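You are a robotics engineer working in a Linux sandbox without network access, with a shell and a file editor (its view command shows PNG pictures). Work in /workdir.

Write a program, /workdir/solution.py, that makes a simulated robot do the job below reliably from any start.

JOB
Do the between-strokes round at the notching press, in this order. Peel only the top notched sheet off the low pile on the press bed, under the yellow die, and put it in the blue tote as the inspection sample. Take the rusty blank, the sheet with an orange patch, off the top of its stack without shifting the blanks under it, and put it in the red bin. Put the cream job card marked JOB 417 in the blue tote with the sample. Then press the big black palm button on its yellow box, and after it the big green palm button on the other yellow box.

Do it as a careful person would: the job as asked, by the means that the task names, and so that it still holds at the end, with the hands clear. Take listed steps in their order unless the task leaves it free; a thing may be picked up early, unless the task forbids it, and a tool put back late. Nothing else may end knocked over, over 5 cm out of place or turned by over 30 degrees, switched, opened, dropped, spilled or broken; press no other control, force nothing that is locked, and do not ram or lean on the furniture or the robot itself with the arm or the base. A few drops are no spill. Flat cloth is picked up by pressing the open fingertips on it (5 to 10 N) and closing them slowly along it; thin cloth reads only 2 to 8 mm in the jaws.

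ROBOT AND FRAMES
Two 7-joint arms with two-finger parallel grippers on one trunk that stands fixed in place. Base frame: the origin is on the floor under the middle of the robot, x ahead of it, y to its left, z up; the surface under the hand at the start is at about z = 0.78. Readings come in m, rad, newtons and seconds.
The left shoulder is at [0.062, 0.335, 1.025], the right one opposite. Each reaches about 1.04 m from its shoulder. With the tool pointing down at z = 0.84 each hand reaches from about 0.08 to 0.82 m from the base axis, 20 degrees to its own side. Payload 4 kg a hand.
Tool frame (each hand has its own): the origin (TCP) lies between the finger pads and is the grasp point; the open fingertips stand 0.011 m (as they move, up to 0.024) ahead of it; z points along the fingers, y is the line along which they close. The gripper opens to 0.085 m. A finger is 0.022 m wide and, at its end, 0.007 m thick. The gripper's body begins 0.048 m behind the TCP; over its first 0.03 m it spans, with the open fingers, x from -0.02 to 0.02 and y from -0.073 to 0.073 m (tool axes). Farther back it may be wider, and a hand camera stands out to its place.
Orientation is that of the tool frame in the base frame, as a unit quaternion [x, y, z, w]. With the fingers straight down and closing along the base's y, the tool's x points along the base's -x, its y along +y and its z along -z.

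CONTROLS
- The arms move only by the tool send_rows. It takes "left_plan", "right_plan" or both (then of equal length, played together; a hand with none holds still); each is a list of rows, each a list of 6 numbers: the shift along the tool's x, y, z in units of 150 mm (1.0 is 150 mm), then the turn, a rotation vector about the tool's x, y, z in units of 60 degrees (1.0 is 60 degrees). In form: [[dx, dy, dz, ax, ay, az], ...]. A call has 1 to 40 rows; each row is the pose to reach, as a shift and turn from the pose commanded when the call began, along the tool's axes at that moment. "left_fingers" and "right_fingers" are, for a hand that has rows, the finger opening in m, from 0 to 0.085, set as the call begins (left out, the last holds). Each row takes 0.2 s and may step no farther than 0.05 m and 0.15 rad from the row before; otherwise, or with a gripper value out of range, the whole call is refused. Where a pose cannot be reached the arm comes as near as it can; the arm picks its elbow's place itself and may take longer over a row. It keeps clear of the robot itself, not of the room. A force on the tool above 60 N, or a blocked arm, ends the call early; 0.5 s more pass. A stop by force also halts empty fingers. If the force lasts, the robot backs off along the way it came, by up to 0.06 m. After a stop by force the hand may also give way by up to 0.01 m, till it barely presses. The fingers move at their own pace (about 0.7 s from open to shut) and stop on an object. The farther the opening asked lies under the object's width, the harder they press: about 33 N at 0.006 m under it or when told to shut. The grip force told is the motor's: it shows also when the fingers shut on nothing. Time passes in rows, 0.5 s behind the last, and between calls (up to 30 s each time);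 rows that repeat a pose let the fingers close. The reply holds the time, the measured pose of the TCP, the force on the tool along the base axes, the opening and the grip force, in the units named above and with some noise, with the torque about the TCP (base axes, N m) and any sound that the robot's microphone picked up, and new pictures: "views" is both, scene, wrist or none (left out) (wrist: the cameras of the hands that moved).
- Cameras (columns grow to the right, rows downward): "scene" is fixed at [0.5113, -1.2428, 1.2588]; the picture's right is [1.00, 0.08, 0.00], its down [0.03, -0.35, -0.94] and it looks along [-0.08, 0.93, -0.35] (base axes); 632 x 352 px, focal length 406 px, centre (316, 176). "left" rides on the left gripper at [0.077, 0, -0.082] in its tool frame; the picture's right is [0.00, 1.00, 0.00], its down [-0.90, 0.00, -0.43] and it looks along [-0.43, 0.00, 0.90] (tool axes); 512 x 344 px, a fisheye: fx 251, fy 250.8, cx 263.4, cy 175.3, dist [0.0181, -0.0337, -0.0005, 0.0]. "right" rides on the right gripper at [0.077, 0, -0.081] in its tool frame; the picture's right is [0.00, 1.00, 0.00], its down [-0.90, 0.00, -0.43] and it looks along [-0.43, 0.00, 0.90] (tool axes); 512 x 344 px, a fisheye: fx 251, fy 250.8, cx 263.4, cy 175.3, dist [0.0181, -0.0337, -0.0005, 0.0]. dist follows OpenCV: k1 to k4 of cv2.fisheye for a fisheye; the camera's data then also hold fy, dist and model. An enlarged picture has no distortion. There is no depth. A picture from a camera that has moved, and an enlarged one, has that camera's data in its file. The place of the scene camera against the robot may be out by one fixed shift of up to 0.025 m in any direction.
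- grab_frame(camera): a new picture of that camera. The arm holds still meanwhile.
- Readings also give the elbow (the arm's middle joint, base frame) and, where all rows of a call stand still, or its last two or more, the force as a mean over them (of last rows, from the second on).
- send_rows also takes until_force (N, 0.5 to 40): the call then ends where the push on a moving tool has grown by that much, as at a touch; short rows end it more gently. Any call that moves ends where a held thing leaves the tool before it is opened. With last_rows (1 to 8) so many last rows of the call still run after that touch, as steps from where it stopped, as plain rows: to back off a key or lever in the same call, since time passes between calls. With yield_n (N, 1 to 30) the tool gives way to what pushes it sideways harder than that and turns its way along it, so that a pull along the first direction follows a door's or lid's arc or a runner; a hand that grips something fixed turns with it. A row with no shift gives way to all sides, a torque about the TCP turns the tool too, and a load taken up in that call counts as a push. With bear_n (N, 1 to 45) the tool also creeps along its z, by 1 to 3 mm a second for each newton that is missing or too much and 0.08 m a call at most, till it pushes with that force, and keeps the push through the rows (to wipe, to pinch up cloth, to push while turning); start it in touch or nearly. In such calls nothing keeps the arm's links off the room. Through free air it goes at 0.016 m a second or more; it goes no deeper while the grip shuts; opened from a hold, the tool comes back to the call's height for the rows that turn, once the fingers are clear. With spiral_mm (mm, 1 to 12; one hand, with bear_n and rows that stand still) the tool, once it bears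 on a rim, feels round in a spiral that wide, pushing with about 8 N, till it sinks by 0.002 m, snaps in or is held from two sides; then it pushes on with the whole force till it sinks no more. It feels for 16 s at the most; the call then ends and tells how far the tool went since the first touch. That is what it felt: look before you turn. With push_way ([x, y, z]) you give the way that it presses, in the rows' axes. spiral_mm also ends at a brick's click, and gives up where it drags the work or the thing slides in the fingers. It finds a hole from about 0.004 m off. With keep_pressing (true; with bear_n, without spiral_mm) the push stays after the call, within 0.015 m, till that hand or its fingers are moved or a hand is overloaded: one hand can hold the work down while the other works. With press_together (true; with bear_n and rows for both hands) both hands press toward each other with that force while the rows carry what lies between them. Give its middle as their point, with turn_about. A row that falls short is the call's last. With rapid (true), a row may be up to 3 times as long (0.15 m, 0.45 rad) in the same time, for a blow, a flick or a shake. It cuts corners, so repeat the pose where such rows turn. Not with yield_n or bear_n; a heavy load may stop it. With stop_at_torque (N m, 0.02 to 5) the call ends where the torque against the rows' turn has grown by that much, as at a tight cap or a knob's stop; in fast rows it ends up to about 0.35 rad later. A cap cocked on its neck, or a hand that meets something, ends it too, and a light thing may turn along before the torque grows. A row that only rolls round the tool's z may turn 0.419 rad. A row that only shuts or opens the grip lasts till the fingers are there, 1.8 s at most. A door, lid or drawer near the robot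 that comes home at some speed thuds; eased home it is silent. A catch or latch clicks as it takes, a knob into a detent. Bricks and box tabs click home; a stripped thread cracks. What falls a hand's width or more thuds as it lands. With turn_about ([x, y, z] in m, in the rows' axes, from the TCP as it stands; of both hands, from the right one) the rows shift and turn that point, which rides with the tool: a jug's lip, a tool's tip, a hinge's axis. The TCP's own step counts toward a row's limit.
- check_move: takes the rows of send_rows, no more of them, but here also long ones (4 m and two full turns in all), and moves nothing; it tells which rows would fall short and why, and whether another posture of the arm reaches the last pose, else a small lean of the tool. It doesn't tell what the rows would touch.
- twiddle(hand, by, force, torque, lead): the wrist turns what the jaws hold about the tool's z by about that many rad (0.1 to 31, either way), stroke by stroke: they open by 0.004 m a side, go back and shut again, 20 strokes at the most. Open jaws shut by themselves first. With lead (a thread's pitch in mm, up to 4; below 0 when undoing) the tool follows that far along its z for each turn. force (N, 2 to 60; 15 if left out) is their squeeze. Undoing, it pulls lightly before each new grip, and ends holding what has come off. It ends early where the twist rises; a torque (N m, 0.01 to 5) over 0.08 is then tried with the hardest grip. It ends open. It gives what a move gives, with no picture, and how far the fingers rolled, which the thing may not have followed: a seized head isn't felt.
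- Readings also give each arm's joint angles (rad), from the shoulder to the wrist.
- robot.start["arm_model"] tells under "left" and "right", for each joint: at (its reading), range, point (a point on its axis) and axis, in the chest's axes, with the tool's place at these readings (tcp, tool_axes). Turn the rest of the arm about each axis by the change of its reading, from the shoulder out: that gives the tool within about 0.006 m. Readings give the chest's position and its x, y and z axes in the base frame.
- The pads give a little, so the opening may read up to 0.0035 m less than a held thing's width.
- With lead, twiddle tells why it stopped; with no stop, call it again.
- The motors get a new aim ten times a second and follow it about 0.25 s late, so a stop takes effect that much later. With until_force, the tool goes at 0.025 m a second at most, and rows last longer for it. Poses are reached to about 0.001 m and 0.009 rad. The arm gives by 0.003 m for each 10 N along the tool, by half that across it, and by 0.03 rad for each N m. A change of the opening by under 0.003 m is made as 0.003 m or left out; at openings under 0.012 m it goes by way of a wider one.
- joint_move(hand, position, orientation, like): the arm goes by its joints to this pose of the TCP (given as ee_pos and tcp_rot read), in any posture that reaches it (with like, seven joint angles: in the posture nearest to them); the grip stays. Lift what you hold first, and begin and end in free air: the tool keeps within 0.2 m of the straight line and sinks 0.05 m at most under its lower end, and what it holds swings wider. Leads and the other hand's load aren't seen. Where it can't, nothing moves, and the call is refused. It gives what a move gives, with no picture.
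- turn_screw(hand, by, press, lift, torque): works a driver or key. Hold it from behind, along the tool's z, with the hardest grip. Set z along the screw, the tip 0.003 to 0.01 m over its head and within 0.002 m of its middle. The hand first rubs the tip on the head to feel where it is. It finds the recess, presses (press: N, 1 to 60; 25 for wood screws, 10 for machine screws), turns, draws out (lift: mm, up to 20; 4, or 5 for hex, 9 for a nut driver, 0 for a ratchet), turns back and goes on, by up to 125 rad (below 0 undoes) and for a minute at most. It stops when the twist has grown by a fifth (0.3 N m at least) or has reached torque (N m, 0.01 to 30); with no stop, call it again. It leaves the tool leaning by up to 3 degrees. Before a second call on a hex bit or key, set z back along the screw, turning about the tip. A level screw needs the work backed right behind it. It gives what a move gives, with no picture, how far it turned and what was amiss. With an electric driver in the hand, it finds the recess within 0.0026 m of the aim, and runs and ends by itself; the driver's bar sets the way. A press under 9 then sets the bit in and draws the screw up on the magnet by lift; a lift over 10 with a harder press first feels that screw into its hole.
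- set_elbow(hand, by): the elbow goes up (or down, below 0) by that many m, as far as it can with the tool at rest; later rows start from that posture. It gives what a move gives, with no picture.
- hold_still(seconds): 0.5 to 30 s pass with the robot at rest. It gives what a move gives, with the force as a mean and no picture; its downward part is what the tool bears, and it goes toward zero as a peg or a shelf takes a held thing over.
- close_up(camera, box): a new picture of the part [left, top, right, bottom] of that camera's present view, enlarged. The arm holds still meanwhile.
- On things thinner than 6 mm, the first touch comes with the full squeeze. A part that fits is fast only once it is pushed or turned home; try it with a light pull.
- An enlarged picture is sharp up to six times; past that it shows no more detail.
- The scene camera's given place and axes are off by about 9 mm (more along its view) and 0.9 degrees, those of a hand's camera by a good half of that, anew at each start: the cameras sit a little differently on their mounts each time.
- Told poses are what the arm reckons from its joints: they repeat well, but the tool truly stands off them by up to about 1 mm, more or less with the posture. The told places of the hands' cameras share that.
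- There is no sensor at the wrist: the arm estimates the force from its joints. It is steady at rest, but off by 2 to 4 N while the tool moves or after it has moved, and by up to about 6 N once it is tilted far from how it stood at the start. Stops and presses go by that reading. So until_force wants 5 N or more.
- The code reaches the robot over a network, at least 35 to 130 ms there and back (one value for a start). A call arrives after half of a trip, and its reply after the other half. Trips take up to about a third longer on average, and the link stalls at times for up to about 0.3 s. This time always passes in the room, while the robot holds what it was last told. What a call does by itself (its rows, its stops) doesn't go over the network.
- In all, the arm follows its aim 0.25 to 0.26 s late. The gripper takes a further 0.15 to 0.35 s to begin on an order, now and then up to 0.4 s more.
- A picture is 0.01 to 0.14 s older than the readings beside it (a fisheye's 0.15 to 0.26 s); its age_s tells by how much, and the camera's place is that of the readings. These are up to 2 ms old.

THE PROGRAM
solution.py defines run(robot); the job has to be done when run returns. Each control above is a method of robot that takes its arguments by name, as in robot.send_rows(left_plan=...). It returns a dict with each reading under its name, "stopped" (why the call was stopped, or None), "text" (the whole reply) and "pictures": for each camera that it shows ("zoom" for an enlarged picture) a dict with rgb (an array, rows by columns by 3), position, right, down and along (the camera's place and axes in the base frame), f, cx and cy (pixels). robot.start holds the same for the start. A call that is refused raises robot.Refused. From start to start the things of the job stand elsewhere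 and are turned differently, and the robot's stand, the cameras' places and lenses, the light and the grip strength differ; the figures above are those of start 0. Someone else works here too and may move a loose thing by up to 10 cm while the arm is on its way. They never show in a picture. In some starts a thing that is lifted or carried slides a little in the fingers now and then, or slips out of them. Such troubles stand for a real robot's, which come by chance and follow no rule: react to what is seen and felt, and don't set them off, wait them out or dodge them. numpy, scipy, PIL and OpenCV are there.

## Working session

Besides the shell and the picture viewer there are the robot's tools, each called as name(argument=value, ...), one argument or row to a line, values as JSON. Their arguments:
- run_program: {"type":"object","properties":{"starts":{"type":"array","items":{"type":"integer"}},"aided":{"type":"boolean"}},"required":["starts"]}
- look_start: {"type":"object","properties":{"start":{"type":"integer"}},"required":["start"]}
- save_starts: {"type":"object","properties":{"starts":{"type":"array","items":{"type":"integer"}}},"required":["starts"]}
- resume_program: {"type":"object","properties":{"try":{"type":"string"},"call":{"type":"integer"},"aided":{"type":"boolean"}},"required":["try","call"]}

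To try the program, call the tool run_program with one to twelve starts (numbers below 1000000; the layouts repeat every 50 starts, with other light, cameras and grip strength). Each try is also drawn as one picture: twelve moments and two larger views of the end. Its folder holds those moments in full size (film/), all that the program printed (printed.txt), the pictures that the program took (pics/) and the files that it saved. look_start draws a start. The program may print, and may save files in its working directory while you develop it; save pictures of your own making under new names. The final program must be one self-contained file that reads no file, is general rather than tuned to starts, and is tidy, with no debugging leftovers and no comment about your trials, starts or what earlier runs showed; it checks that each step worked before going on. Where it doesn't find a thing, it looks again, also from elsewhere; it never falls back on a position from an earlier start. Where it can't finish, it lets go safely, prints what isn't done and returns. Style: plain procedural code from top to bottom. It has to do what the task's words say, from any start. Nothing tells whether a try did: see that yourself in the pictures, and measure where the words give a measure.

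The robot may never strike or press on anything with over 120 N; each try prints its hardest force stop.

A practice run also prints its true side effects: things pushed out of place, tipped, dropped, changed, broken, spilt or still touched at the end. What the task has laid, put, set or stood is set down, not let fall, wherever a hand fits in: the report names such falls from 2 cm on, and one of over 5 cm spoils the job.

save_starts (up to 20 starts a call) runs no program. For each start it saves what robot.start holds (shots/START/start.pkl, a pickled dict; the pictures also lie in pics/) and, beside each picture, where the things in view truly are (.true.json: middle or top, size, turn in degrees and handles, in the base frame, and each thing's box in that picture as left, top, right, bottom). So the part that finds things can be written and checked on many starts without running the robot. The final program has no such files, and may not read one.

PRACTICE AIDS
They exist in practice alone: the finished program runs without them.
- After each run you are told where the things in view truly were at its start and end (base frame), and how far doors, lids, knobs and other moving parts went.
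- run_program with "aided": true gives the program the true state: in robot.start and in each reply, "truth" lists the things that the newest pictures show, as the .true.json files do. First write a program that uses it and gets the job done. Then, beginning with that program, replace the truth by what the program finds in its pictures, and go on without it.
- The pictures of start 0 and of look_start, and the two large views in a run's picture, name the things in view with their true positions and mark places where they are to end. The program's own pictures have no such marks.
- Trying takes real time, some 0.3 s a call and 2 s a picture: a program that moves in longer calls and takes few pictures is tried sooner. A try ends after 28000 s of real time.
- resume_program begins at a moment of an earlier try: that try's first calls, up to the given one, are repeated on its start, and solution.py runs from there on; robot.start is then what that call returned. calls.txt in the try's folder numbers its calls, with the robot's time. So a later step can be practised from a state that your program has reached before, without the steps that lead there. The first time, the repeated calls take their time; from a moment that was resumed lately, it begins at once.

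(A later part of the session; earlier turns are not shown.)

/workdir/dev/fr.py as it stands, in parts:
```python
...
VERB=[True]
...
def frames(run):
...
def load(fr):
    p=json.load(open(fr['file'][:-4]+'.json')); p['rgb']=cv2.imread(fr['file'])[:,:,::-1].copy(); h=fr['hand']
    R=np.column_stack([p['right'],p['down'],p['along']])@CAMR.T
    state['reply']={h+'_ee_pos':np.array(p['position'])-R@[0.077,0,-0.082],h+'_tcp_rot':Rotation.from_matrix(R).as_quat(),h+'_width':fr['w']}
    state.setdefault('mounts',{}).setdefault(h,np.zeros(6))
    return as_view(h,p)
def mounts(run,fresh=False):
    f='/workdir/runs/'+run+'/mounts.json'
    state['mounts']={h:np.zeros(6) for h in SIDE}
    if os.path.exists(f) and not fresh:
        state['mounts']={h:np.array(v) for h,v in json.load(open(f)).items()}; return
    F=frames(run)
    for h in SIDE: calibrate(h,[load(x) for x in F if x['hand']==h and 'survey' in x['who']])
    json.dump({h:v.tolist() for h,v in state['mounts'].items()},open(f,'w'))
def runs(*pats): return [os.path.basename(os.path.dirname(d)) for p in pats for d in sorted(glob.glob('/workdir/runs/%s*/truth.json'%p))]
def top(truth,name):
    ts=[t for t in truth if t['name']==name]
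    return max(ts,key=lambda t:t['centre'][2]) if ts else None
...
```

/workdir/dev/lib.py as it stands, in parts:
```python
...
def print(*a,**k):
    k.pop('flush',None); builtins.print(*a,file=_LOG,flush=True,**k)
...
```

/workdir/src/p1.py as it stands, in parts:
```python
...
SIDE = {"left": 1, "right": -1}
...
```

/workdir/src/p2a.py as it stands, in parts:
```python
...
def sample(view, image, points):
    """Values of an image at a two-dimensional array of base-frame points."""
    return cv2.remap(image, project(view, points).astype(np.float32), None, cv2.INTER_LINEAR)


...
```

```bash
cd /workdir; cat src/p2a.py; cat src/p2b.py
```

```text
# ---------------------------------------------------------------- cameras

def project(view, points):
    """Pixels of base-frame points in a hand camera's fisheye picture."""
    x, y, z = np.moveaxis((points - view["at"]) @ view["axes"], -1, 0)
    radius = np.hypot(x, y) + 1e-9
    angle = np.minimum(np.arctan2(radius, z), 1.4)
    scale = angle * np.polyval([*view["dist"][::-1], 1], angle ** 2) / radius
    return np.stack([view["cx"] + view["f"] * x * scale, view["cy"] + view["fy"] * y * scale], -1) - 0.5


def on_level(view, pixels, height):
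    """Points where the rays through these pixels meet a level plane."""
    offset = (pixels + 0.5 - [view["cx"], view["cy"]]) / [view["f"], view["fy"]]
    angle = bent = np.linalg.norm(offset, axis=-1, keepdims=True) + 1e-9
    for _ in range(8):
        angle = bent / np.polyval([*view["dist"][::-1], 1], angle ** 2)
    rays = np.concatenate([offset / bent * np.sin(angle), np.cos(angle)], -1) @ view["axes"].T
    return view["at"] + rays * (height - view["at"][2]) / np.minimum(rays[..., 2:], -0.05)


def sample(view, image, points):
    """Values of an image at a two-dimensional array of base-frame points."""
    return cv2.remap(image, project(view, points).astype(np.float32), None, cv2.INTER_LINEAR)


def remounted(view, mount):
    """The view with its camera shifted and turned on its mount."""
    at, axes = view["told"]
    return dict(view, at=at + axes @ mount[:3], axes=axes @ Rotation.from_rotvec(mount[3:]).as_matrix())


def white_balanced(rgb):
    """The picture without its colour cast, judged by its grayish pixels."""
    grayish = rgb[(np.ptp(rgb, axis=2) < 0.3 * rgb.max(axis=2)) & (rgb.min(axis=2) > 30) & (rgb.max(axis=2) < 245)]
    return rgb / np.median(grayish / grayish.mean(axis=1, keepdims=True), axis=0) if len(grayish) else rgb


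def as_view(hand, picture):
    """A picture with its camera's place, and a mask of what the lens and the fingers leave clear."""
    told = np.array(picture["position"]), np.column_stack([picture[axis] for axis in ("right", "down", "along")])
    view = remounted(dict(picture, told=told), state["mounts"][hand])
    view["rgb"] = white_balanced(np.asarray(picture["rgb"], np.float32))
    clear = np.zeros(view["rgb"].shape[:2], np.uint8)
    cv2.circle(clear, (round(view["cx"]), round(view["cy"])), round(0.98 * view["f"]), 1, -1)
    at, rotation = tool(hand)
    for *ball, radius in hand_balls(opening(hand))[11:]:
        centre = at + rotation @ ball
        size = view["f"] * (radius + 0.005) / np.linalg.norm(centre - view["at"])
        cv2.circle(clear, project(view, centre).round().astype(int), round(size), 0, -1)
    view["clear"] = cv2.erode(clear, np.ones((5, 5)), borderValue=0).astype(np.float32)
    return view


def look(hand):
    call("hold_still", seconds=0.5)
    return as_view(hand, call("grab_frame", camera=hand)["pictures"][hand])


def level_grid(centre, angle, size, step):
    """Points of a level rectangle; rows run along the heading, columns to its left."""
    along, across = [np.arange(-side / 2, side / 2, step) for side in size]
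    return centre + along[:, None, None] * heading(angle) + across[None, :, None] * heading(angle + 90)


def summit(before, peak, after):
    """Where a parabola through three neighbouring values peaks, in steps from the middle one."""
    return np.clip(0.5 * (before - after) / min(before - 2 * peak + after, -1e-9), -1, 1)


# ---------------------------------------------------------------- calibrating the hand cameras

def bench_grid(hand):
    return level_grid(np.array([0.42, 0.35 * SIDE[hand], BENCH]), 0, (0.6, 1.1), 0.0015)


def bench_pattern(view, grid):
    """The mottling of the bare bench at these points, and where it can be seen."""
    rgb = sample(view, view["rgb"], grid)
    gray = np.log(rgb.mean(axis=2) + 8)
    bare = (rgb.max(axis=2) < 170) & (np.ptp(rgb, axis=2) < 0.25 * rgb.max(axis=2) + 10)
    bare &= (sample(view, view["clear"], grid) > 0.99) & (np.linalg.norm(grid - view["at"], axis=2) < 0.62)
    bare = cv2.erode(bare.astype(np.float32), np.ones((9, 9)))
    smooth = cv2.GaussianBlur(gray * bare, (0, 0), 6) / (cv2.GaussianBlur(bare, (0, 0), 6) + 1e-6)
    return np.clip(cv2.GaussianBlur(gray, (0, 0), 1) - smooth, -0.1, 0.1) * bare, bare


def bare_spot(hand, views):
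    """The middle of the widest stretch of bare bench on this hand's side."""
    grid = bench_grid(hand)
    bare = cv2.GaussianBlur(np.max([bench_pattern(view, grid)[1] for view in views], axis=0)
                            * (np.abs(grid[..., 0] - 0.43) < 0.16), (0, 0), 50)
    handy = (np.abs(grid[..., 0] - 0.43) < 0.03) & (np.abs(grid[..., 1] * SIDE[hand] - 0.42) < 0.28)
    return grid.reshape(-1, 3)[np.argmax(bare * handy)]


def bench_matches(views, grid):
    """For each pair of views, the pairs of pixels at which both show the same spot of the bench."""
    half, reach = 16, 12
    edge, matches = half + reach, []
    patterns = [(view, *bench_pattern(view, grid)) for view in views]
    for (one, first, first_bare), (other, second, second_bare) in itertools.combinations(patterns, 2):
        shared = cv2.blur(first_bare * second_bare, (2 * half, 2 * half)) > 0.75
        spots = []
        for i, j in np.argwhere(shared[edge:-edge:16, edge:-edge:16]) * 16 + edge:
            score = cv2.matchTemplate(second[i - edge:i + edge + 1, j - edge:j + edge + 1],
                                      first[i - half:i + half + 1, j - half:j + half + 1], cv2.TM_CCOEFF_NORMED)
            a, b = np.unravel_index(score.argmax(), score.shape)
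            if score[a, b] > 0.55 and 0 < min(a, b) and max(a, b) < 2 * reach:
                shift = [a - reach + summit(*score[a - 1:a + 2, b]), b - reach + summit(*score[a, b - 1:b + 2]), 0]
                spots.append([grid[i, j], grid[i, j] + 0.0015 * np.array(shift)])
        spots = np.reshape(spots, (-1, 2, 3))
        matches.append((one, project(one, spots[:, 0]), other, project(other, spots[:, 1])))
    return matches


def calibrate(hand, views):
    """Find the camera's true seat on its mount: the one with which its views of the bench agree."""
    mount = state["mounts"][hand]
    for tolerances in ((0.004, 0.001), (0.0007,)):
        matches = bench_matches([remounted(view, mount) for view in views], bench_grid(hand))

        def gaps(trial):
            apart = [on_level(remounted(one, trial), first, BENCH) - on_level(remounted(other, trial), second, BENCH)
                     for one, first, other, second in matches]
            return np.r_[np.concatenate(apart)[:, :2].ravel(), trial * [0.1, 0.1, 0.1, 0.05, 0.05, 0.05]]

        for tolerance in tolerances:
            fit = least_squares(gaps, mount, loss="cauchy", f_scale=tolerance, x_scale=0.005, ftol=1e-5)
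            mount = fit.x
    state["mounts"][hand] = mount
    agreeing = np.sum(np.hypot(*fit.fun[:-6].reshape(-1, 2).T) < 0.001)
    note("MOUNT", hand, 1000 * mount[:3], np.degrees(mount[3:]), agreeing, len(fit.fun) // 2)
    return agreeing


# ---------------------------------------------------------------- recognising things

def coloured(rgb, colour):
    red, green, blue = np.moveaxis(rgb, -1, 0)
    if colour == "blue":
        return blue > np.maximum(1.17 * red, 1.1 * green) + 6
    if colour == "red":
        return (red > 1.45 * green + 8) & (green < 1.35 * blue + 8)
    if colour == "yellow":
        return (np.minimum(red, green) > 1.45 * blue + 15) & (red > 0.9 * green)
    if colour == "green":
        return green > np.maximum(1.1 * red, blue) + 5
    if colour == "orange":
        return (red > green + 18) & (green > blue + 4) & (blue > 0.35 * red) & (red > 120)
    neutral = np.ptp(rgb, axis=-1) < 0.22 * rgb.max(axis=-1) + 8
    return neutral & (green > {"white": 150, "pale": 90, "gray": 0}[colour])


def patches(view, colour):
    """Outlines, in pixels, of the picture's patches of one colour."""
    mask = (coloured(cv2.GaussianBlur(view["rgb"], (0, 0), 0.7), colour) * view["clear"]).astype(np.uint8)
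    return [line[:, 0] for line in cv2.findContours(mask, cv2.RETR_EXTERNAL, cv2.CHAIN_APPROX_NONE)[0]
            if cv2.contourArea(line) > 40]


def extents(view, block, pose):
    """How far the block's top, and its whole silhouette, reach in each direction on the level of its top."""
    corners = np.array([[1, 1], [1, -1], [-1, -1], [-1, 1]]) / 2
    axes = turned(UP, pose[2])[:2, :2].T
    top, foot = [pose[:2] + corners * np.subtract(block[part], 2 * block["rounding"]) @ axes for part in ("size", "foot")]
    eye = view["at"]
    foot = eye[:2] + (foot - eye[:2]) * (eye[2] - block["top"]) / (eye[2] - block["bottom"])
    return [(points @ DIRECTIONS).max(axis=0) + block["rounding"] for points in (top, np.vstack([top, foot]))]


def fit_block(view, block, pose, points, true_edge, own):
    """(quality, centre of the top, heading) of the block whose silhouette fits the outline points.

    Silhouettes are compared by how far they reach in each direction. Directions in which the
    outline is cut off by the fingers or the picture's border do not count, shaded sides only half.
    """
    for margin in (0.02, 0.008, 0):
        if not own.any():
            return 0, None, None
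        reach = points[own] @ DIRECTIONS
        seen, counts = reach.max(axis=0), true_edge[own][reach.argmax(axis=0)]
        fit = least_squares(lambda trial: (np.clip(seen, *extents(view, block, trial)) - seen) * counts, pose,
                            loss="cauchy", f_scale=0.003, x_scale=[0.01, 0.01, 5], max_nfev=20)
        pose = fit.x
        top, whole = extents(view, block, pose)
        own = (points @ DIRECTIONS - whole).max(axis=1) < margin
    merit = np.where(whole - top < 0.005, 2, 1.5) * np.exp(-(fit.fun / 0.005) ** 2) - 1
    return np.mean(counts * merit), np.r_[pose[:2], block["top"]], pose[2]


def blocks_in(view, block):
    """The best fit of the block to each patch of its colour that is about its size and on the bench."""
    lines = patches(view, block["colour"])
    pixels = np.concatenate(lines + [np.zeros((0, 2), int)])
    patch = np.repeat(np.arange(len(lines)), [len(line) for line in lines])
    points = on_level(view, pixels, block["top"])[:, :2]
    true_edge = cv2.erode(view["clear"], np.ones((5, 5)))[pixels[:, 1], pixels[:, 0]] > 0
    fits = []
    for i in range(len(lines)):
        centre, sides, angle = cv2.minAreaRect(points[patch == i].astype(np.float32))
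        if 0.15 < centre[0] < 0.75 and abs(centre[1]) < 1 and 0.3 < np.prod(sides) / np.prod(block["size"]) < 3:
            fits.append(max((fit_block(view, block, np.array([*centre, angle + turn]), points, true_edge, patch == i)
                             for turn in (0, 45, 90, 135)), key=lambda fit: fit[0]))
    return [fit for fit in fits if fit[0] > 0]


def edge_contrasts(view, centre, angle, size, reach):
    """Contrast along the near, far, right and left edge of a bright rectangle, for each shift in mm."""
    grid = level_grid(centre, angle, np.add(size, 2 * reach), 0.001)
    gray = cv2.GaussianBlur(sample(view, view["rgb"].mean(axis=2), grid), (0, 0), 1)
    along, across = np.gradient(gray) * (sample(view, view["clear"], grid) > 0.99)
    (n, m), span = np.round(np.multiply(size, 1000)).astype(int), round(2000 * reach) - 1
    edges = [(along, (m - 16, 1), 0, m // 2), (-along, (m - 16, 1), n, m // 2),
             (across, (1, n - 16), n // 2, 0), (-across, (1, n - 16), n // 2, m)]
    return np.array([cv2.blur(np.sign(slope) * np.sqrt(np.abs(slope)), window)[i:i + span, j:j + span]
                     for slope, window, i, j in edges])


def fit_edges(view, centre, angle, size, weights, reach, turns):
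    """(contrast of each edge, centre, heading) of the bright rectangle that fits best near a place."""
    best = (-np.inf,)
    for turn in turns:
        contrasts = edge_contrasts(view, centre, angle + turn, size, reach)
        score = np.tensordot(weights, contrasts, 1)
        i, j = np.add(np.unravel_index(score[1:-1, 1:-1].argmax(), score[1:-1, 1:-1].shape), 1)
        if score[i, j] > best[0]:
            shift = 0.001 * np.array([i + summit(*score[i - 1:i + 2, j]), j + summit(*score[i, j - 1:j + 2])]) - reach
            best = score[i, j], contrasts[:, i, j], centre + turned(UP, angle + turn)[:, :2] @ shift, angle + turn
    return best[1:]


def dome_colour(view, at):
    """The colour of the palm button on the yellow box at this place, if it is green or black."""
    rgb = sample(view, view["rgb"], level_grid(at * [1, 1, 0] + 0.853 * UP, 0, (0.02, 0.02), 0.002))
    return next((name for name, colour in (("green", "green"), ("black", "gray"))
                 if coloured(rgb, colour).mean() > 0.7), None)


def blanks_in(view):
    """(quality, centre, heading) of each steel sheet at the stack's height that has an orange patch."""
    fits = []
    for line in patches(view, "orange"):
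        patch = on_level(view, line, BLANK["top"])
        ring = patch.mean(axis=0) + 0.045 * heading(np.arange(0, 360, 10)).T
        if (0.02 < np.ptp(patch, axis=0).max() < 0.08 and np.linalg.norm(ring[0] - view["at"]) < 0.7
                and coloured(sample(view, view["rgb"], ring[None]), "pale").mean() > 0.85):
            contrasts, at, angle = fit_edges(view, patch.mean(axis=0), 0, BLANK["size"][::-1], (1, 1, 1, 1),
                                             0.03, range(-90, 90, 3))
            fits.append((contrasts.mean() / 6, at, angle + 90))
    return fits


def piles_in(view):
    """(quality, centre, heading) of the top sheet on the press bed, which lies beyond the two buttons."""
    if not {"black", "green"} <= set(places):
        return []
    bed = (places["black"][0] + places["green"][0]) / 2 * [1, 1, 0] + [0.28, 0, SHEET["top"]]
    if np.linalg.norm(bed - view["at"]) > 0.8:
        return []
    contrasts, at, angle = fit_edges(view, bed, 0, SHEET["size"][::-1], (1, 1, 1, 1), 0.06, range(-30, 31, 2))
    return [(contrasts.mean() / 4, at, angle + 90)]


def remember(name, at, angle):
    """Note a thing's place, with its heading on the same half turn as before."""
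    before = places.get(name, (at, angle))[1]
    places[name] = at, before + (angle - before + 90) % 180 - 90


def locate(views, things):
    """Note the places of those of the things that the views show well; returns their names."""
    found = set()
    for thing in things:
        best = {}
        for view in views:
            fits = piles_in(view) if thing is SHEET else blanks_in(view) if thing is BLANK else blocks_in(view, thing)
            for quality, at, angle in fits:
                name = dome_colour(view, at) if thing is BUTTON_BOX else thing["name"]
                if name and quality > best.get(name, (thing["least"],))[0]:
                    best[name] = quality, at, angle
        for name, (quality, at, angle) in best.items():
            note("QUALITY", name, quality)
            remember(name, at, angle)
        found |= set(best)
    return found


def find_flat(hand, flat, angle, drawn):
    """Measure the flat closely: on a stack by its far edge, and by its near edge once that is drawn out."""
    at, angle, length, width = facing(flat, angle)
    ends = (1, 1) if flat is CARD else (1, 0) if drawn else (0, 1)
    view = look(hand)
    contrasts, at, found = fit_edges(view, at - drawn * heading(angle), angle, (length, width), (*ends, 0.5, 0.5),
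                                     0.035, range(-12, 13))
    locate([view], (TOTE, BIN))
    note("EDGES", contrasts)
    if np.dot(ends, contrasts[:2]) < 2.2 * sum(ends) or contrasts[2:].max() < 1.2:
        return False
    remember(flat["name"], at, places[flat["name"]][1] + found - angle)
    return True


def lies_in(view, flat, box):
    """Whether the view shows the flat in the box; the card is told from the sheet by its cream tint."""
    at, angle = places[box["name"]]
    grid = level_grid(at * [1, 1, 0] + (BENCH + 0.005) * UP, angle, box["floor"], 0.002)
    rgb = cv2.GaussianBlur(sample(view, view["rgb"], grid), (0, 0), 1.5)
    pale = coloured(rgb, "pale") & (sample(view, view["clear"], grid) > 0.99)
    if flat is CARD and pale.any():
        tint = rgb[..., 0] - rgb[..., 2]
        pale &= tint > np.percentile(tint[pale], 30) + 12
    area = cv2.erode(pale.astype(np.uint8), np.ones((3, 3))).sum() * 0.002 ** 2
    note("IN BOX", area / np.prod(flat["size"]))
    return area > 0.15 * np.prod(flat["size"])


# ---------------------------------------------------------------- looking around

def look_from(hand, outlook):
    x, y, z, angle, pitch = outlook
    travel(hand, [(np.array([x, y * SIDE[hand], z]), camera_up(angle * SIDE[hand], pitch))])
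    return look(hand)


def search(name, thing, hands):
    """Look from one place after another until the thing is found."""
    for outlook, hand in itertools.product(OUTLOOKS, hands):
        use_only(hand)
        if name in locate([look_from(hand, outlook)], [thing]):
            return
    raise RuntimeError(f"the {name} {'palm button ' * (thing is BUTTON_BOX)}was not found")


def survey():
    """Calibrate both hand cameras over a bare spot of the bench, and find everything."""
    views = {hand: [as_view(hand, state["robot"].start["pictures"][hand])] for hand in SIDE}
    for hand in SIDE:
        views[hand] += [look_from(hand, outlook) for outlook in OUTLOOKS[:2]]
        spot = bare_spot(hand, views[hand])
        poses = [(spot + height * UP, camera_up(angle, 90))
                 for height, angle in ((0.35, 80), (0.17, 80), (0.17, 0), (0.17, -80), (0.35, -80))]
        travel(hand, poses)
        for pose in poses:
            move(hand, [pose])
            views[hand].append(look(hand))
        travel(hand, [rest_pose(hand)])
        if calibrate(hand, views[hand]) < 40:
            print(f"The {hand} camera could be calibrated only roughly.")
    views = [remounted(view, state["mounts"][hand]) for hand in SIDE for view in views[hand]]
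    for name, thing in (("black", BUTTON_BOX), ("green", BUTTON_BOX),
                        *((thing["name"], thing) for thing in (TOTE, BIN, CARD, BLANK, SHEET))):
        if name not in places and name not in locate(views, [thing]):
            search(name, thing, SIDE)
```

```bash
cd /workdir; cat src/p3.py; cat src/shim.py
```

```text
# ---------------------------------------------------------------- taking a flat thing

def facing(flat, angle):
    """The flat's centre, its own heading nearest to angle, and its size along and across that."""
    at, long_side = places[flat["name"]]
    quarters = round((angle - long_side) / 90)
    length, width = flat["size"][::-1] if quarters % 2 else flat["size"]
    return at, long_side + 90 * quarters, length, width


def grip_pose(grip, far_edge, angle, tilt, pitch=None, spare=0.0):
    """Tool pose with the flat tilted up about its far edge and the pads sloping by pitch.

    The near edge rests on the lower pad and the upper fingertip on the flat's face,
    with the jaws spare wider than that.
    """
    pads = tilted(angle, tilt if pitch is None else pitch)
    skew = np.radians(grip["skew"])
    along, across = pads @ [np.cos(skew), np.sin(skew), 0], pads[:, 2] * grip["roll"]
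    gape = 0.0 if pitch is None else grip["depth"] * np.tan(np.radians(pitch - tilt))
    near_edge = far_edge + tilted(angle, tilt) @ [-grip["length"], grip["offset"], 0]
    tip = near_edge + pads @ [grip["depth"] - 0.011 * abs(np.sin(skew)), 0.012 * np.sin(skew), (gape - spare) / 2]
    return tip - along * tip_ahead(gape), np.column_stack([np.cross(across, along), across, along])


def jaw_gape(grip):
    return grip["depth"] * np.tan(np.radians(grip["pitch"])) + 0.008


def view_pose(flat, at, angle):
    """Pose from which the hand's camera sees the whole flat, also once it is slid out."""
    return at - flat["standoff"] * heading(angle) + 0.11 * UP, camera_up(angle, flat["lean"])


def slide_pose(flat, at, angle):
    """Pose that puts both fingertips on the flat, well over its support."""
    rotation = camera_up(angle, flat["lean"])
    return at + flat["spot"] * heading(angle) - rotation @ [-0.011, 0, tip_ahead(flat["spread"])], rotation


def pinch_way(grip, at, angle):
    """Poses from the side of the overhanging flat to the pinch."""
    pinch = grip_pose(grip, at + heading(angle) * grip["length"] / 2, angle, 0, grip["pitch"], 0.008)
    back = pinch[0] - (grip["depth"] + 0.01) * tilted(angle, grip["pitch"])[:, 0] + 0.005 * UP
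    return [(back + 0.09 * UP, pinch[1]), (back, pinch[1]), raised(pinch, 0.005), pinch]


def taking_way(flat, grip, remaining):
    """The poses to look at the flat, slide it by remaining and pinch it, and their clearance."""
    at, angle, _, _ = facing(flat, grip["angle"])
    view, slide = view_pose(flat, at, angle), slide_pose(flat, at, angle)
    back = -remaining * heading(angle)
    pinch = [raised(view, 0.04)] + pinch_way(grip, at + back, angle)
    gap = min(clearance([view, slide, (slide[0] + back, slide[1])], flat["spread"]),
              clearance(between(view, pinch, 0.03, 0.3), jaw_gape(grip)))
    return [view, slide] + pinch, gap


def grip_choices(flat, wanted, remaining):
    """(cost, grip, way) of the pinches at one edge that keep clear, the best for each attitude."""
    _, angle, length, width = facing(flat, wanted)
    choices = []
    for skew, roll in itertools.product((0, 20, 40, 55), (1, -1)):
        best = (np.inf,)
        for pitch, offset in itertools.product(flat["pitches"], (0, -0.08, 0.08, -0.15, 0.15)):
            cost = 0.15 * (pitch - flat["pitches"][0]) + 0.05 * skew + 4 * abs(offset)
            if cost < best[0]:
                grip = dict(angle=angle, length=length, width=width, depth=flat["depth"],
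                            pitch=pitch, roll=roll, skew=skew * roll, offset=offset * width)
                way, gap = taking_way(flat, grip, remaining)
                if cost + crowding(gap) < best[0]:
                    best = cost + crowding(gap), grip, way
        if np.isfinite(best[0]):
            choices.append(best)
    return choices


def plan_grip(flat, box, angles, remaining):
    """The easiest grip, with its hand and way, with which the flat can also be set down in the box."""
    choices = [choice for angle in angles for choice in grip_choices(flat, angle, remaining)]
    best = (np.inf,)
    for (cost, grip, way), hand in itertools.product(sorted(choices, key=lambda choice: choice[0]), SIDE):
        way = [overhead(hand, way[0])] + way
        arm = postures(hand, way) if cost + 1.8 < best[0] and hand in flat["hands"] else []
        placings = plan_placings(dict(grip, hand=hand), box) if arm and cost + arm[0][0] + 1.2 < best[0] else []
        if placings and cost + arm[0][0] + placings[0][0] < best[0]:
            best = cost + arm[0][0] + placings[0][0], dict(grip, hand=hand), way
    if not np.isfinite(best[0]):
        raise RuntimeError(f"there is no room to take the {flat['name']}")
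    note("GRIP", best[1], best[0])
    return best[1:]


def unmoved(name, before, distance):
    at, angle = places[name]
    return np.linalg.norm(at - before[0]) < distance and abs(angle - before[1]) < 8


def approach(flat, box):
    """Bring a hand to where it sees the flat closely; returns a grip that suits things as they lie now."""
    name = flat["name"]
    for _ in range(4):
        planned = places[name]
        grip, way = plan_grip(flat, box, flat["edges"], flat["slide"])
        hand = grip["hand"]
        use_only(hand)
        travel(hand, way)
        locate([look(hand)], [TOTE, BIN] + [CARD] * (flat is CARD))
        way, gap = taking_way(flat, grip, flat["slide"])
        if not unmoved(name, planned, 0.03) or gap < 0.001:
            continue
        move(hand, way[:1], fingers=flat["spread"])
        if not find_flat(hand, flat, grip["angle"], 0):
            search(name, flat, flat["hands"])
        elif taking_way(flat, grip, flat["slide"])[1] > 0.001:
            return grip
    raise RuntimeError(f"the {name} could not be approached")


def slide_by(hand, flat, angle, distance):
    """Press the fingertips on the flat and draw it back by distance."""
    at, angle, _, _ = facing(flat, angle)
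    pose = slide_pose(flat, at, angle)
    back = -heading(angle)
    move(hand, [(pose[0] + 0.03 * back + 0.04 * UP, pose[1]), raised(pose, 0.01)], settle=2)
    touch(hand, pose, 0.005, 0.006)
    push = dict(bear_n=flat["press"], push_way=(pose[1].T @ -UP).tolist(), settle=2)
    send(hand, [(tool(hand)[0], pose[1])], **push)
    send(hand, [(tool(hand)[0] + (distance + 0.003 * np.sign(distance)) * back, pose[1])], step=0.004, **push)
    send(hand, [(tool(hand)[0] + 0.025 * UP, pose[1])], step=0.015, settle=0)


def draw_out(hand, flat, home, angle):
    """Slide the flat until it overhangs the support, on which it lay at home, by the right amount."""
    for _ in range(6):
        remaining = flat["slide"] + (places[flat["name"]][0] - home) @ heading(angle)
        if abs(remaining) < 0.003:
            return
        slide_by(hand, flat, angle, remaining)
        move(hand, [view_pose(flat, home, angle)])
        if not find_flat(hand, flat, angle, 0.7 * remaining):
            raise RuntimeError(f"the {flat['name']} was not seen after sliding it")
    raise RuntimeError(f"the {flat['name']} would not slide")


def pinch_up(hand, flat, grip):
    """Close the jaws on the overhanging edge and tilt the flat up into them; tells whether it is held."""
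    at, angle, length, _ = facing(flat, grip["angle"])
    way = pinch_way(grip, at, angle)
    move(hand, [raised(tool(hand), 0.04)] + way[:2], fingers=jaw_gape(grip))
    move(hand, way[2:3], step=0.01)
    # The upper fingertip holds the flat down, or the closing jaws would squirt it away.
    sink = touch(hand, way[3], 0.003, 0.007) - flat["preload"]
    pressed = raised(way[3], sink)
    send(hand, [pressed], settle=2)
    send(hand, [pressed], start=pressed, fingers=0, settle=2)
    far_edge, pitch = at + heading(angle) * length / 2, grip["pitch"]
    if flat is CARD:
        # Tilted slowly, the card would push its light block along.
        arc = [grip_pose(grip, far_edge + 0.02 * (UP - heading(angle)), angle, pitch)]
        call("send_rows", **{hand + "_plan": as_rows(pressed, arc * 3)}, rapid=True)
    else:
        arc = [grip_pose(grip, far_edge + 0.004 * share * heading(angle) + (1 - share) * sink * UP,
                         angle, pitch * share, pitch) for share in np.arange(1, 17) / 16]
        send(hand, arc, start=pressed)
    if holding(hand) and opening(hand) < flat["thickest"]:
        return True
    if holding(hand):
        send(hand, arc[len(arc) // 2:][::-1], step=0.01)
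    send(hand, [tool(hand)], fingers=jaw_gape(grip), settle=3)
    send(hand, [(tool(hand)[0] + way[1][0] - way[3][0], way[1][1]), way[0]], step=0.015)
    return False


def take(flat, box):
    """Get the flat, and only that, into a hand; returns the grip."""
    grip = approach(flat, box)
    hand = grip["hand"]
    home, angle, _, _ = facing(flat, grip["angle"])
    for _ in range(3):
        draw_out(hand, flat, home, angle)
        if pinch_up(hand, flat, grip):
            return grip
        view = view_pose(flat, home, angle)
        move(hand, [raised(view, 0.04), view], fingers=flat["spread"])
        if not find_flat(hand, flat, angle, 0.01):
            break
    raise RuntimeError(f"the {flat['name']} could not be pinched")


# ---------------------------------------------------------------- setting it down

def placing_way(grip, box, quarter, tilt):
    """Poses from above the box to the flat's far edge on its floor, and the way out."""
    at, long_side = places[box["name"]]
    angle = long_side + 90 * quarter
    reach = min(box["floor"][quarter % 2] / 2 - 0.007, grip["length"] / 2 + 0.05)
    slack = (box["floor"][1 - quarter % 2] - grip["width"]) / 2 - 0.008
    aside = np.clip(grip["skew"] * 0.0008, -slack, slack)
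    far_edge = at * [1, 1, 0] + (BENCH + 0.004) * UP + reach * heading(angle) + aside * heading(angle + 90)
    entry = far_edge - min(0.035, reach) * heading(angle)
    steep = max(tilt, 80)
    above, down = grip_pose(grip, entry, angle, steep), grip_pose(grip, far_edge, angle, tilt)
    out = down[0] - (grip["depth"] + 0.015) * tilted(angle, tilt)[:, 0], down[1]
    return [raised(above, 1.17 - above[0][2]), raised(above, box["top"] - BENCH + 0.025), raised(above, 0.035),
            raised(down, 0.022), down, out, raised(out, 0.1)]


def plan_placings(grip, box):
    """(cost, grip as the flat will lie, side of the box, tilt), cheapest first."""
    flipped = dict(grip, roll=-grip["roll"], skew=-grip["skew"], offset=-grip["offset"])
    options = []
    for quarter, (extra, held) in itertools.product(range(4), ((0, grip), (1, flipped))):
        along, across = box["floor"][::-1] if quarter % 2 else box["floor"]
        if grip["length"] > along - 0.01 or grip["width"] > across - 0.02:
            continue
        costs = {}
        for tilt in range(34, 83, 4):
            way = placing_way(held, box, quarter, tilt)
            costs[tilt] = tilt / 40 + crowding(min(clearance(between(way[1], way[2:5], 0.02, 0.1), 0),
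                                                   clearance(between(way[4], way[4:], 0.02, 0.1), 0.016)))
        for tilt in sorted(costs, key=costs.get)[:4:3]:
            arm = np.isfinite(costs[tilt]) and postures(grip["hand"], placing_way(held, box, quarter, tilt))
            if arm:
                options.append((costs[tilt] + extra + arm[0][0], held, quarter, tilt))
    return sorted(options, key=lambda option: option[0])


def hover(grip, box):
    """Bring the held flat over the mouth of the box, wherever that stands now; returns the placing way."""
    hand, name = grip["hand"], box["name"]
    for _ in range(4):
        planned = places[name]
        options = plan_placings(grip, box)
        if not options:
            raise RuntimeError(f"the {name} is out of reach")
        _, held, quarter, tilt = options[0]
        note("PUT", quarter, tilt, held["roll"] == grip["roll"], [round(float(o[0]), 2) for o in options])
        travel(hand, placing_way(held, box, quarter, tilt))
        if name not in locate([look(hand)], (TOTE, BIN)):
            search(name, box, [hand])
            if not unmoved(name, planned, 0.01):
                continue
            travel(hand, placing_way(held, box, quarter, tilt))
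        if unmoved(name, planned, 0.03):
            planned = places[name]
            move(hand, placing_way(held, box, quarter, tilt)[1:2])
            locate([look(hand)], [box])
            if unmoved(name, planned, 0.015):
                return placing_way(held, box, quarter, tilt)
    raise RuntimeError(f"the {name} would not stay in its place")


def set_down(hand, way):
    """Stand the held flat on its far edge, leaning over, and let it go."""
    move(hand, way[1:4], step=0.02)
    lift = touch(hand, way[4], 0.02, 0.012)
    send(hand, [tool(hand)], fingers=0.016, settle=3)
    move(hand, [raised(pose, max(lift, 0)) for pose in way[5:]], step=0.015)
    move(hand, way[:1])


def transfer(flat, box):
    """Take the flat, set it down in the box and see that it lies there."""
    grip = take(flat, box)
    hand = grip["hand"]
    try:
        at, rotation = tool(hand)
        back = -heading(grip["angle"]) * (0.05 if flat is SHEET else 0)
        move(hand, [(at + 0.02 * UP, rotation), (at + back + 0.05 * UP, rotation)])
        rise(hand)
        set_down(hand, hover(grip, box))
    except RuntimeError as trouble:
        note("TROUBLE", trouble)
        if holding(hand):
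            raise
        rise(hand)
    if not lies_in(look(hand), flat, box):
        for pitch in (70, 100):
            travel(hand, [(places[box["name"]][0] + 0.2 * UP, camera_up(0, pitch))])
            if lies_in(look(hand), flat, box):
                return
        raise RuntimeError(f"the {flat['name']} is not in the {box['name']}")


# ---------------------------------------------------------------- the palm buttons

def button_poses(colour):
    """Poses to look at the button and to touch it with the shut fingers, turned clear of the boxes."""
    top = places[colour][0] * [1, 1, 0] + (BUTTON_TOP + tip_ahead(0)) * UP
    angle = max((0, 30, -30, 60, -60, 90, -90), key=lambda angle: min(
        clearance([(top - 0.008 * UP, camera_up(angle, 90))], 0, target=colour), 0.02))
    return (top - 0.02 * heading(angle) + 0.12 * UP, camera_up(angle, 90)), (top, camera_up(angle, 90))


def push_home(hand, top):
    """Press down in small steps until the button has clicked and sinks no more; tells whether it clicked."""
    aim = raised(top, 0.006)
    move(hand, [raised(top, 0.05), aim], fingers=0, settle=4)
    idle = state["reply"][hand + "_wrist_force"][2]
    clicked = False
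    for depth in np.arange(0.002, 0.028, 0.003):
        height = tool(hand)[0][2]
        stopped = send(hand, [raised(top, -depth)], start=aim)
        aim = raised(top, -depth)
        clicked = clicked or "click" in state["reply"]["text"]
        force = state["reply"][hand + "_wrist_force"][2] - idle
        if stopped or force > 45 or clicked and force > 10 and height - tool(hand)[0][2] < 0.001:
            break
    send(hand, [raised(top, 0.03)], step=0.02, start=None if stopped else aim)
    return clicked


def press_button(colour):
    hand = "left" if places[colour][0][1] > 0 else "right"
    use_only(hand)
    for _ in range(3):
        view, top = button_poses(colour)
        travel(hand, [overhead(hand, view), view, top])
        move(hand, [view], fingers=0.085)
        if colour not in locate([look(hand)], (TOTE, BIN, BUTTON_BOX)):
            search(colour, BUTTON_BOX, [hand])
        elif push_home(hand, button_poses(colour)[1]):
            rise(hand)
            return
    raise RuntimeError(f"the {colour} palm button did not click")


def run(robot):
    state.clear()
    places.clear()
    state.update(robot=robot, reply=robot.start, mounts={hand: np.zeros(6) for hand in SIDE})
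    try:
        survey()
        for flat, box in ((SHEET, TOTE), (BLANK, BIN), (CARD, TOTE)):
            transfer(flat, box)
        press_button("black")
        press_button("green")
    except RuntimeError as trouble:
        note("FAILED", trouble)
        print(trouble)


import builtins as _b, json as _json, sys as _sys
np.set_printoptions(precision=4, suppress=True, linewidth=200)
_LOG = open("log.txt", "w")
def note(*a): _b.print(*a, file=_LOG, flush=True)
_call = call
_N = [0]; _TRUTH = {}; _LAST = {}; _SEEN = {}
def call(control, **a):
    f = _sys._getframe(1); chain = []
    while f and f.f_code.co_name != "run": chain.append(f.f_code.co_name); f = f.f_back
    try: r = _call(control, **a)
    except Exception as e:
        note("   REFUSED", control, str(e)[:200]); raise
    _N[0] += 1
    if control == "hold_still": return r
    h = a.get("hand") or a.get("camera") or ("left" if "left_plan" in a else "right")
    if h not in SIDE: h = "right"
    heard = [l for l in r["text"].split("\n") if l.startswith("heard")]
    note("%3d %5.1f %s %-10s" % (_N[0], r["clock"], h[0], control[:10]), "<".join(chain[:3]), np.array(r[h + "_ee_pos"]), "F", np.array(r[h + "_wrist_force"]), "w", r[h + "_width"], r[h + "_grip_force"],
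         np.array(r[h + "_joint angles"]).round(1) if control == "joint_move" else "", (r["stopped"] or "").split(": ")[-1][:28], *heard)
    if "truth" in r and 0.0003 < r[h + "_width"] < 0.005:
        p, R = tool(h); ts = [t for t in r["truth"] if t["name"] in ("job card", "notched sheet", "rusty blank")]
        if ts:
            t = min(ts, key=lambda t: np.linalg.norm(t["centre"] - p)); note("      HELD", t["name"], (R.T @ (t["centre"] - p)).round(3))
    if "truth" in r: _SEEN.update({(t["name"], round(t["centre"][2], 2) if 0 else 0): t for t in sorted(r["truth"], key=lambda t: t["centre"][2])})
    if "truth" in r and control in ("grab_frame", "close_up"):
        _TRUTH[_N[0]] = dict(who=chain[:4], truth=r["truth"]); _json.dump(_TRUTH, open("truth.json", "w"))
        for n in ("dispatch tote", "reject bin", "job card", "notched sheet", "rusty blank", "sanding block"):
            ts = [t for t in r["truth"] if t["name"] == n]
            if ts:
                t = max(ts, key=lambda t: t["centre"][2])
                if n in _LAST and np.linalg.norm(np.subtract(t["centre"], _LAST[n])) > 0.003: note("      TRUE", n, t["centre"], t["yaw"], "tilt", t["tilt"])
                _LAST[n] = t["centre"]
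    return r

_remember = remember
def remember(name, at, angle):
    _remember(name, at, angle)
    t = _SEEN.get(({"blue tote": "dispatch tote", "red bin": "reject bin", "black": "black palm button", "green": "green palm button"}.get(name, name), 0))
    if t: note("      ERR", name, (1000 * (at - t["centre"])[:2]).round(1), round((angle - t.get("yaw", angle) + 45) % 90 - 45, 1))
```

```bash
cd /workdir; cat dev/fr.py; echo ------; cat /tmp/a.py; echo ------; cat /tmp/b.py; echo -----; cat /tmp/f.py; echo ----; cat dev/pe.sh dev/lg.sh; ls runs; ls shots | wc -l
```

```text
import sys,json,glob,re,types,time
import numpy as np,cv2
np.set_printoptions(precision=3,suppress=True,linewidth=200)
import os
SRC=[f for f in ['p1.py','p2a.py','p2b.py'] if os.path.exists('/workdir/src/'+f)]
exec(''.join(open('/workdir/src/'+f).read() for f in SRC))
VERB=[True]
def note(*a):
    if VERB[0]: print('   ',*a)
CAMR=np.column_stack([[0,1,0],[-0.9025,0,-0.4307],[-0.4307,0,0.9025]])
def frames(run):
    d='/workdir/runs/'+run
    T=json.load(open(d+'/truth.json')); keys=sorted(T,key=int)
    W={}
    for l in open(d+'/log.txt'):
        m=re.match(r' *(\d+) +[\d.]+ [lr] (grab_frame|close_up).* w (\S+)',l)
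        if m: W[m[1]]=float(m[3])
    fs=[f for f in sorted(glob.glob(d+'/pics/*.png')) if '/000_' not in f]
    out=[]
    for f,k in [(d+'/pics/000_left.png',None),(d+'/pics/000_right.png',None)]+list(zip(fs,keys)):
        out.append(dict(file=f,hand=f.split('_')[-1][:-4],who=T[k]['who'] if k else ['survey'],truth=T[k]['truth'] if k else [],w=W.get(k,0.085)))
    return out
def load(fr):
    p=json.load(open(fr['file'][:-4]+'.json')); p['rgb']=cv2.imread(fr['file'])[:,:,::-1].copy(); h=fr['hand']
    R=np.column_stack([p['right'],p['down'],p['along']])@CAMR.T
    state['reply']={h+'_ee_pos':np.array(p['position'])-R@[0.077,0,-0.082],h+'_tcp_rot':Rotation.from_matrix(R).as_quat(),h+'_width':fr['w']}
    state.setdefault('mounts',{}).setdefault(h,np.zeros(6))
    return as_view(h,p)
def mounts(run,fresh=False):
    f='/workdir/runs/'+run+'/mounts.json'
    state['mounts']={h:np.zeros(6) for h in SIDE}
    if os.path.exists(f) and not fresh:
        state['mounts']={h:np.array(v) for h,v in json.load(open(f)).items()}; return
    F=frames(run)
    for h in SIDE: calibrate(h,[load(x) for x in F if x['hand']==h and 'survey' in x['who']])
    json.dump({h:v.tolist() for h,v in state['mounts'].items()},open(f,'w'))
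def runs(*pats): return [os.path.basename(os.path.dirname(d)) for p in pats for d in sorted(glob.glob('/workdir/runs/%s*/truth.json'%p))]
def top(truth,name):
    ts=[t for t in truth if t['name']==name]
    return max(ts,key=lambda t:t['centre'][2]) if ts else None
def save(f,im): cv2.imwrite(f,np.clip(im,0,255).astype(np.uint8)[:,:,::-1] if im.ndim==3 else np.clip(im,0,255).astype(np.uint8))
def tile(ims,cols):
    h=max(i.shape[0] for i in ims); w=max(i.shape[1] for i in ims); out=np.zeros(((len(ims)+cols-1)//cols*h,cols*w,3),np.float32)
    for k,i in enumerate(ims): out[k//cols*h:k//cols*h+i.shape[0],k%cols*w:k%cols*w+i.shape[1]]=i
    return out
------
exec(open('/workdir/dev/fr.py').read())
VERB[0]=False
ims=[]
def show(v):
    im=np.clip(v['rgb'],0,255).copy()
    for col,c in (('yellow',(0,0,255)),('red',(0,255,255)),('blue',(255,255,0)),('orange',(0,255,0))):
        cv2.drawContours(im,[l[:,None] for l in patches(v,col)],-1,c,1)
    cv2.drawContours(im,cv2.findContours(v['clear'].astype(np.uint8),cv2.RETR_LIST,cv2.CHAIN_APPROX_NONE)[0],-1,(255,0,255),1)
    return im
for a in sys.argv[1:]:
    r,ks=a.split(':'); mounts(r); F=frames(r)
    ims+=[show(load(F[int(k)])) for k in ks.split(',')]
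save('/tmp/m.png',tile(ims,3))
------
exec(open('/workdir/dev/fr.py').read())
VERB[0]=False
BL={'dispatch tote':TOTE,'reject bin':BIN,'job card':CARD,'palm':BUTTON_BOX}
name=sys.argv[1]; t0=time.time(); n=0; who=sys.argv[2].split(',')
for r in runs(*sys.argv[3:]):
    mounts(r); F=frames(r); T=[t for f in F[:12] for t in f['truth']]
    ts=[top(T,n_) for n_ in ([name] if name!='palm' else ['black palm button','green palm button'])]
    out=[]; bad=[]
    for f in F:
        if not set(who)&set(f['who']): continue
        v=load(f); n+=1
        for q,at,a in blocks_in(v,BL[name]):
            t=min(ts,key=lambda t:np.linalg.norm(at[:2]-t['centre'][:2])); e=1000*(at-t['centre'])[:2]
            ya=t.get('yaw',0)+(90 if name=='reject bin' else 0); m=90 if name=='palm' else 180; ea=(a-ya+m/2)%m-m/2
            d=dome_colour(v,at) if name=='palm' else ''
            if d is None: d='?'
            ok=np.hypot(*e)<6 and (abs(ea)<3 or name=='palm') and (d=='' or d=='?' or d in t['name'])
            (out if ok else bad).append((q,'%.2f%s(%.0f %.0f %.0f)'%(q,d[:1],*e,ea)))
    print(r[-3:],' '.join(o[1] for o in sorted(out)[::-1][:5]),' BAD',' '.join(o[1] for o in sorted(bad)[::-1][:2]))
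print((time.time()-t0)/n)
-----
exec(open('/workdir/dev/fr.py').read())
VERB[0]=False
for r in runs('025'):
    mounts(r); F=frames(r); T=[t for f in F if f['who'][0]=='survey' for t in f['truth']]; places.clear()
    V=[load(f) for f in F if f['who'][0]=='survey']; t0=time.time()
    locate(V,[BUTTON_BOX]); out=[r[-3:],sorted(places)]
    for flat,fn in ((BLANK,blanks_in),(SHEET,piles_in)):
        t=top(T,flat['name']); o=[]
        for v in V:
            for q,at,a in fn(v): o.append((q,'%.2f(%.0f %.0f %.0f)'%(q,*(1000*(at-t['centre'])[:2]),(a-t['yaw']+90)%180-90)))
        out+=[x[1] for x in sorted(o)[::-1][:4]]+['|']
    print(*out,'%.1f'%(time.time()-t0))
----
#!/bin/bash
# perception lines of a run
grep -E "^(MOUNT|QUALITY|EDGES|IN BOX|GRIP|PUT|FAILED|TROUBLE)|ERR|REFUSED|TRUE" /workdir/runs/$1/log.txt | sed 's/np.float64//g; s/\(\.[0-9][0-9][0-9]\)[0-9]*/\1/g; s/  */ /g; s/\[ /[/g' | awk '/^(QUALITY|EDGES)/{printf "%s", $0; next} {print}' | sed "s/QUALITY/Q/g; s/ERR [a-z ]*/ERR /; s/'//g" | cut -c1-170
#!/bin/bash
# usage: lg.sh run from to
sed -n "${2:-1},${3:-999}p" /workdir/runs/$1/log.txt | sed 's/send_rows  send</ /; s/grab_frame/PIC/; s/joint_move swing</J /; s/stopped in row.*force on.*/FORCE/; s/np.float64//g; s/  */ /g; s/\[ /[/g' | cut -c1-190
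004_start0
005_start20
006_start0
007_start0
007_start1
007_start2
008_start1
009_start1
009_start3
010_start1
011_start1
012_start1
013_start0
013_start1
014_start50
014_start53
015_start53
016_start53
016_start91
017_start53
018_start53
019_start52
019_start66
019_start68
019_start70
019_start78
019_start91
019_start92
019_start99
020_start92
021_start92
022_start92
023_start92
024_start92
025_start102
025_start108
025_start111
025_start116
025_start124
025_start127
025_start128
025_start133
025_start138
025_start141
025_start142
025_start149
026_start142
027_start127
028_start127
029_start127
030_start127
031_start127
032_start108
033_start128
034_start161
034_start188
034_start191
50
```

```bash
cd /workdir; cat > /tmp/g.py <<'EOF'
exec(open('/workdir/dev/fr.py').read())
VERB[0]=False
# colour stats at true places, from survey pictures
for r in runs('025','034'):
    mounts(r); F=frames(r); T=[t for f in F[:14] for t in f['truth']]
    for hand in SIDE:
        V=[(f,load(f)) for f in F if f['hand']==hand and ('survey' in f['who'])]
        raw=V[1][0]; rgb=cv2.imread(raw['file'])[:,:,::-1].astype(np.float32)
        gain=np.median((V[1][1]['rgb']+.01)/(rgb+.01),axis=(0,1))
        out=[r[-3:],hand[0],str(gain.round(2))]
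        for nm,lab,off,z in (('black palm button','Y',(0.031,0.031),0.835),('green palm button','Y',(0.031,0.031),0.835),('black palm button','K',(0,0),0.855),('green palm button','G',(0,0),0.855)):
            t=top(T,nm); cs=[]
            for f,v in V:
                c=np.array([*t['centre'][:2],z]); pts=np.array([[c+[sx*off[0],sy*off[1],0] for sx in (-1,1)] for sy in (-1,1)])
                if sample(v,v['clear'],pts).min()>0.99 and np.linalg.norm(c-v['at'])<0.5: cs.append(np.median(sample(v,v['rgb'],pts).reshape(-1,3),axis=0))
            if cs:
                cs=np.array(cs); k=np.argmin(cs[:,:2].min(1)/cs[:,2]) if lab=='Y' else np.argmin(cs[:,1]/cs[:,0]) if lab=='G' else np.argmax(cs[:,1]-cs[:,0])
                out.append(lab+str(cs[k].astype(int)))
        print(*out)
EOF
python3 /tmp/g.py
```

```text
102 l [1.   0.99 1.03] K[90 89 93]
102 r [1.   0.99 1.02] Y[237 209 123] Y[219 182 100] K[138 135 143] G[126 169 148]
108 l [0.94 0.99 1.1 ] Y[211 190 115] K[117 115 122]
108 r [0.93 0.99 1.11] Y[213 182 106] G[135 180 158]
111 l [0.95 0.99 1.09] Y[242 232 151] K[104 103 109]
111 r [0.94 0.98 1.11] Y[224 202 126] Y[227 194 113] K[103 102 111] G[132 174 153]
116 l [0.97 0.98 1.07] Y[194 168  96] K[82 81 84]
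116 r [0.97 0.97 1.08] Y[206 174  98] G[109 152 130]
124 l [0.94 0.99 1.11] Y[240 226 149] K[113 112 118]
124 r [0.95 0.99 1.09] Y[148 144 129] K[109 107 113] G[120 163 142]
127 l [0.91 1.   1.13] Y[219 190 106] K[94 91 97]
127 r [0.94 0.98 1.12] Y[169 152  92] Y[210 183 108] K[84 83 87] G[115 157 136]
128 l [0.94 0.98 1.12] K[104 102 110]
128 r [0.94 0.98 1.12] Y[223 207 134] Y[213 187 111] K[117 115 124] G[104 156 127]
133 l [0.92 0.98 1.14] Y[232 224 154] K[116 115 121]
133 r [0.94 0.98 1.11] Y[232 208 136] G[142 186 168]
138 l [0.97 0.99 1.06] Y[247 231 145] K[119 118 125]
138 r [0.99 0.99 1.05] Y[216 188 110] G[126 170 146]
141 l [0.98 0.97 1.07] Y[234 205 120] K[105 103 107]
141 r [0.96 0.99 1.08] Y[230 195 103] K[102  99 106] G[139 186 163]
142 l [0.97 0.99 1.06] Y[239 215 130] K[101  99 105]
142 r [1.04 0.97 1.01] Y[248 212 132] G[147 194 170]
149 l [0.96 0.98 1.09] K[112 109 118]
149 r [0.99 0.98 1.06] Y[199 176 111] Y[193 162  88] K[111 109 115] G[103 143 123]
161 l [0.93 0.98 1.14] Y[189 163  83] K[89 88 92]
161 r [0.94 0.98 1.11] Y[214 213 163] Y[230 213 146] K[155 154 165] G[154 197 175]
188 l [0.91 0.99 1.14] Y[216 213 163] K[134 133 141]
188 r [0.91 0.99 1.14] Y[222 194 132] G[171 231 204]
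191 l [0.94 0.99 1.1 ] Y[211 204 135] K[121 121 126]
191 r [0.95 0.97 1.12] Y[239 217 133] G[147 197 173]
```

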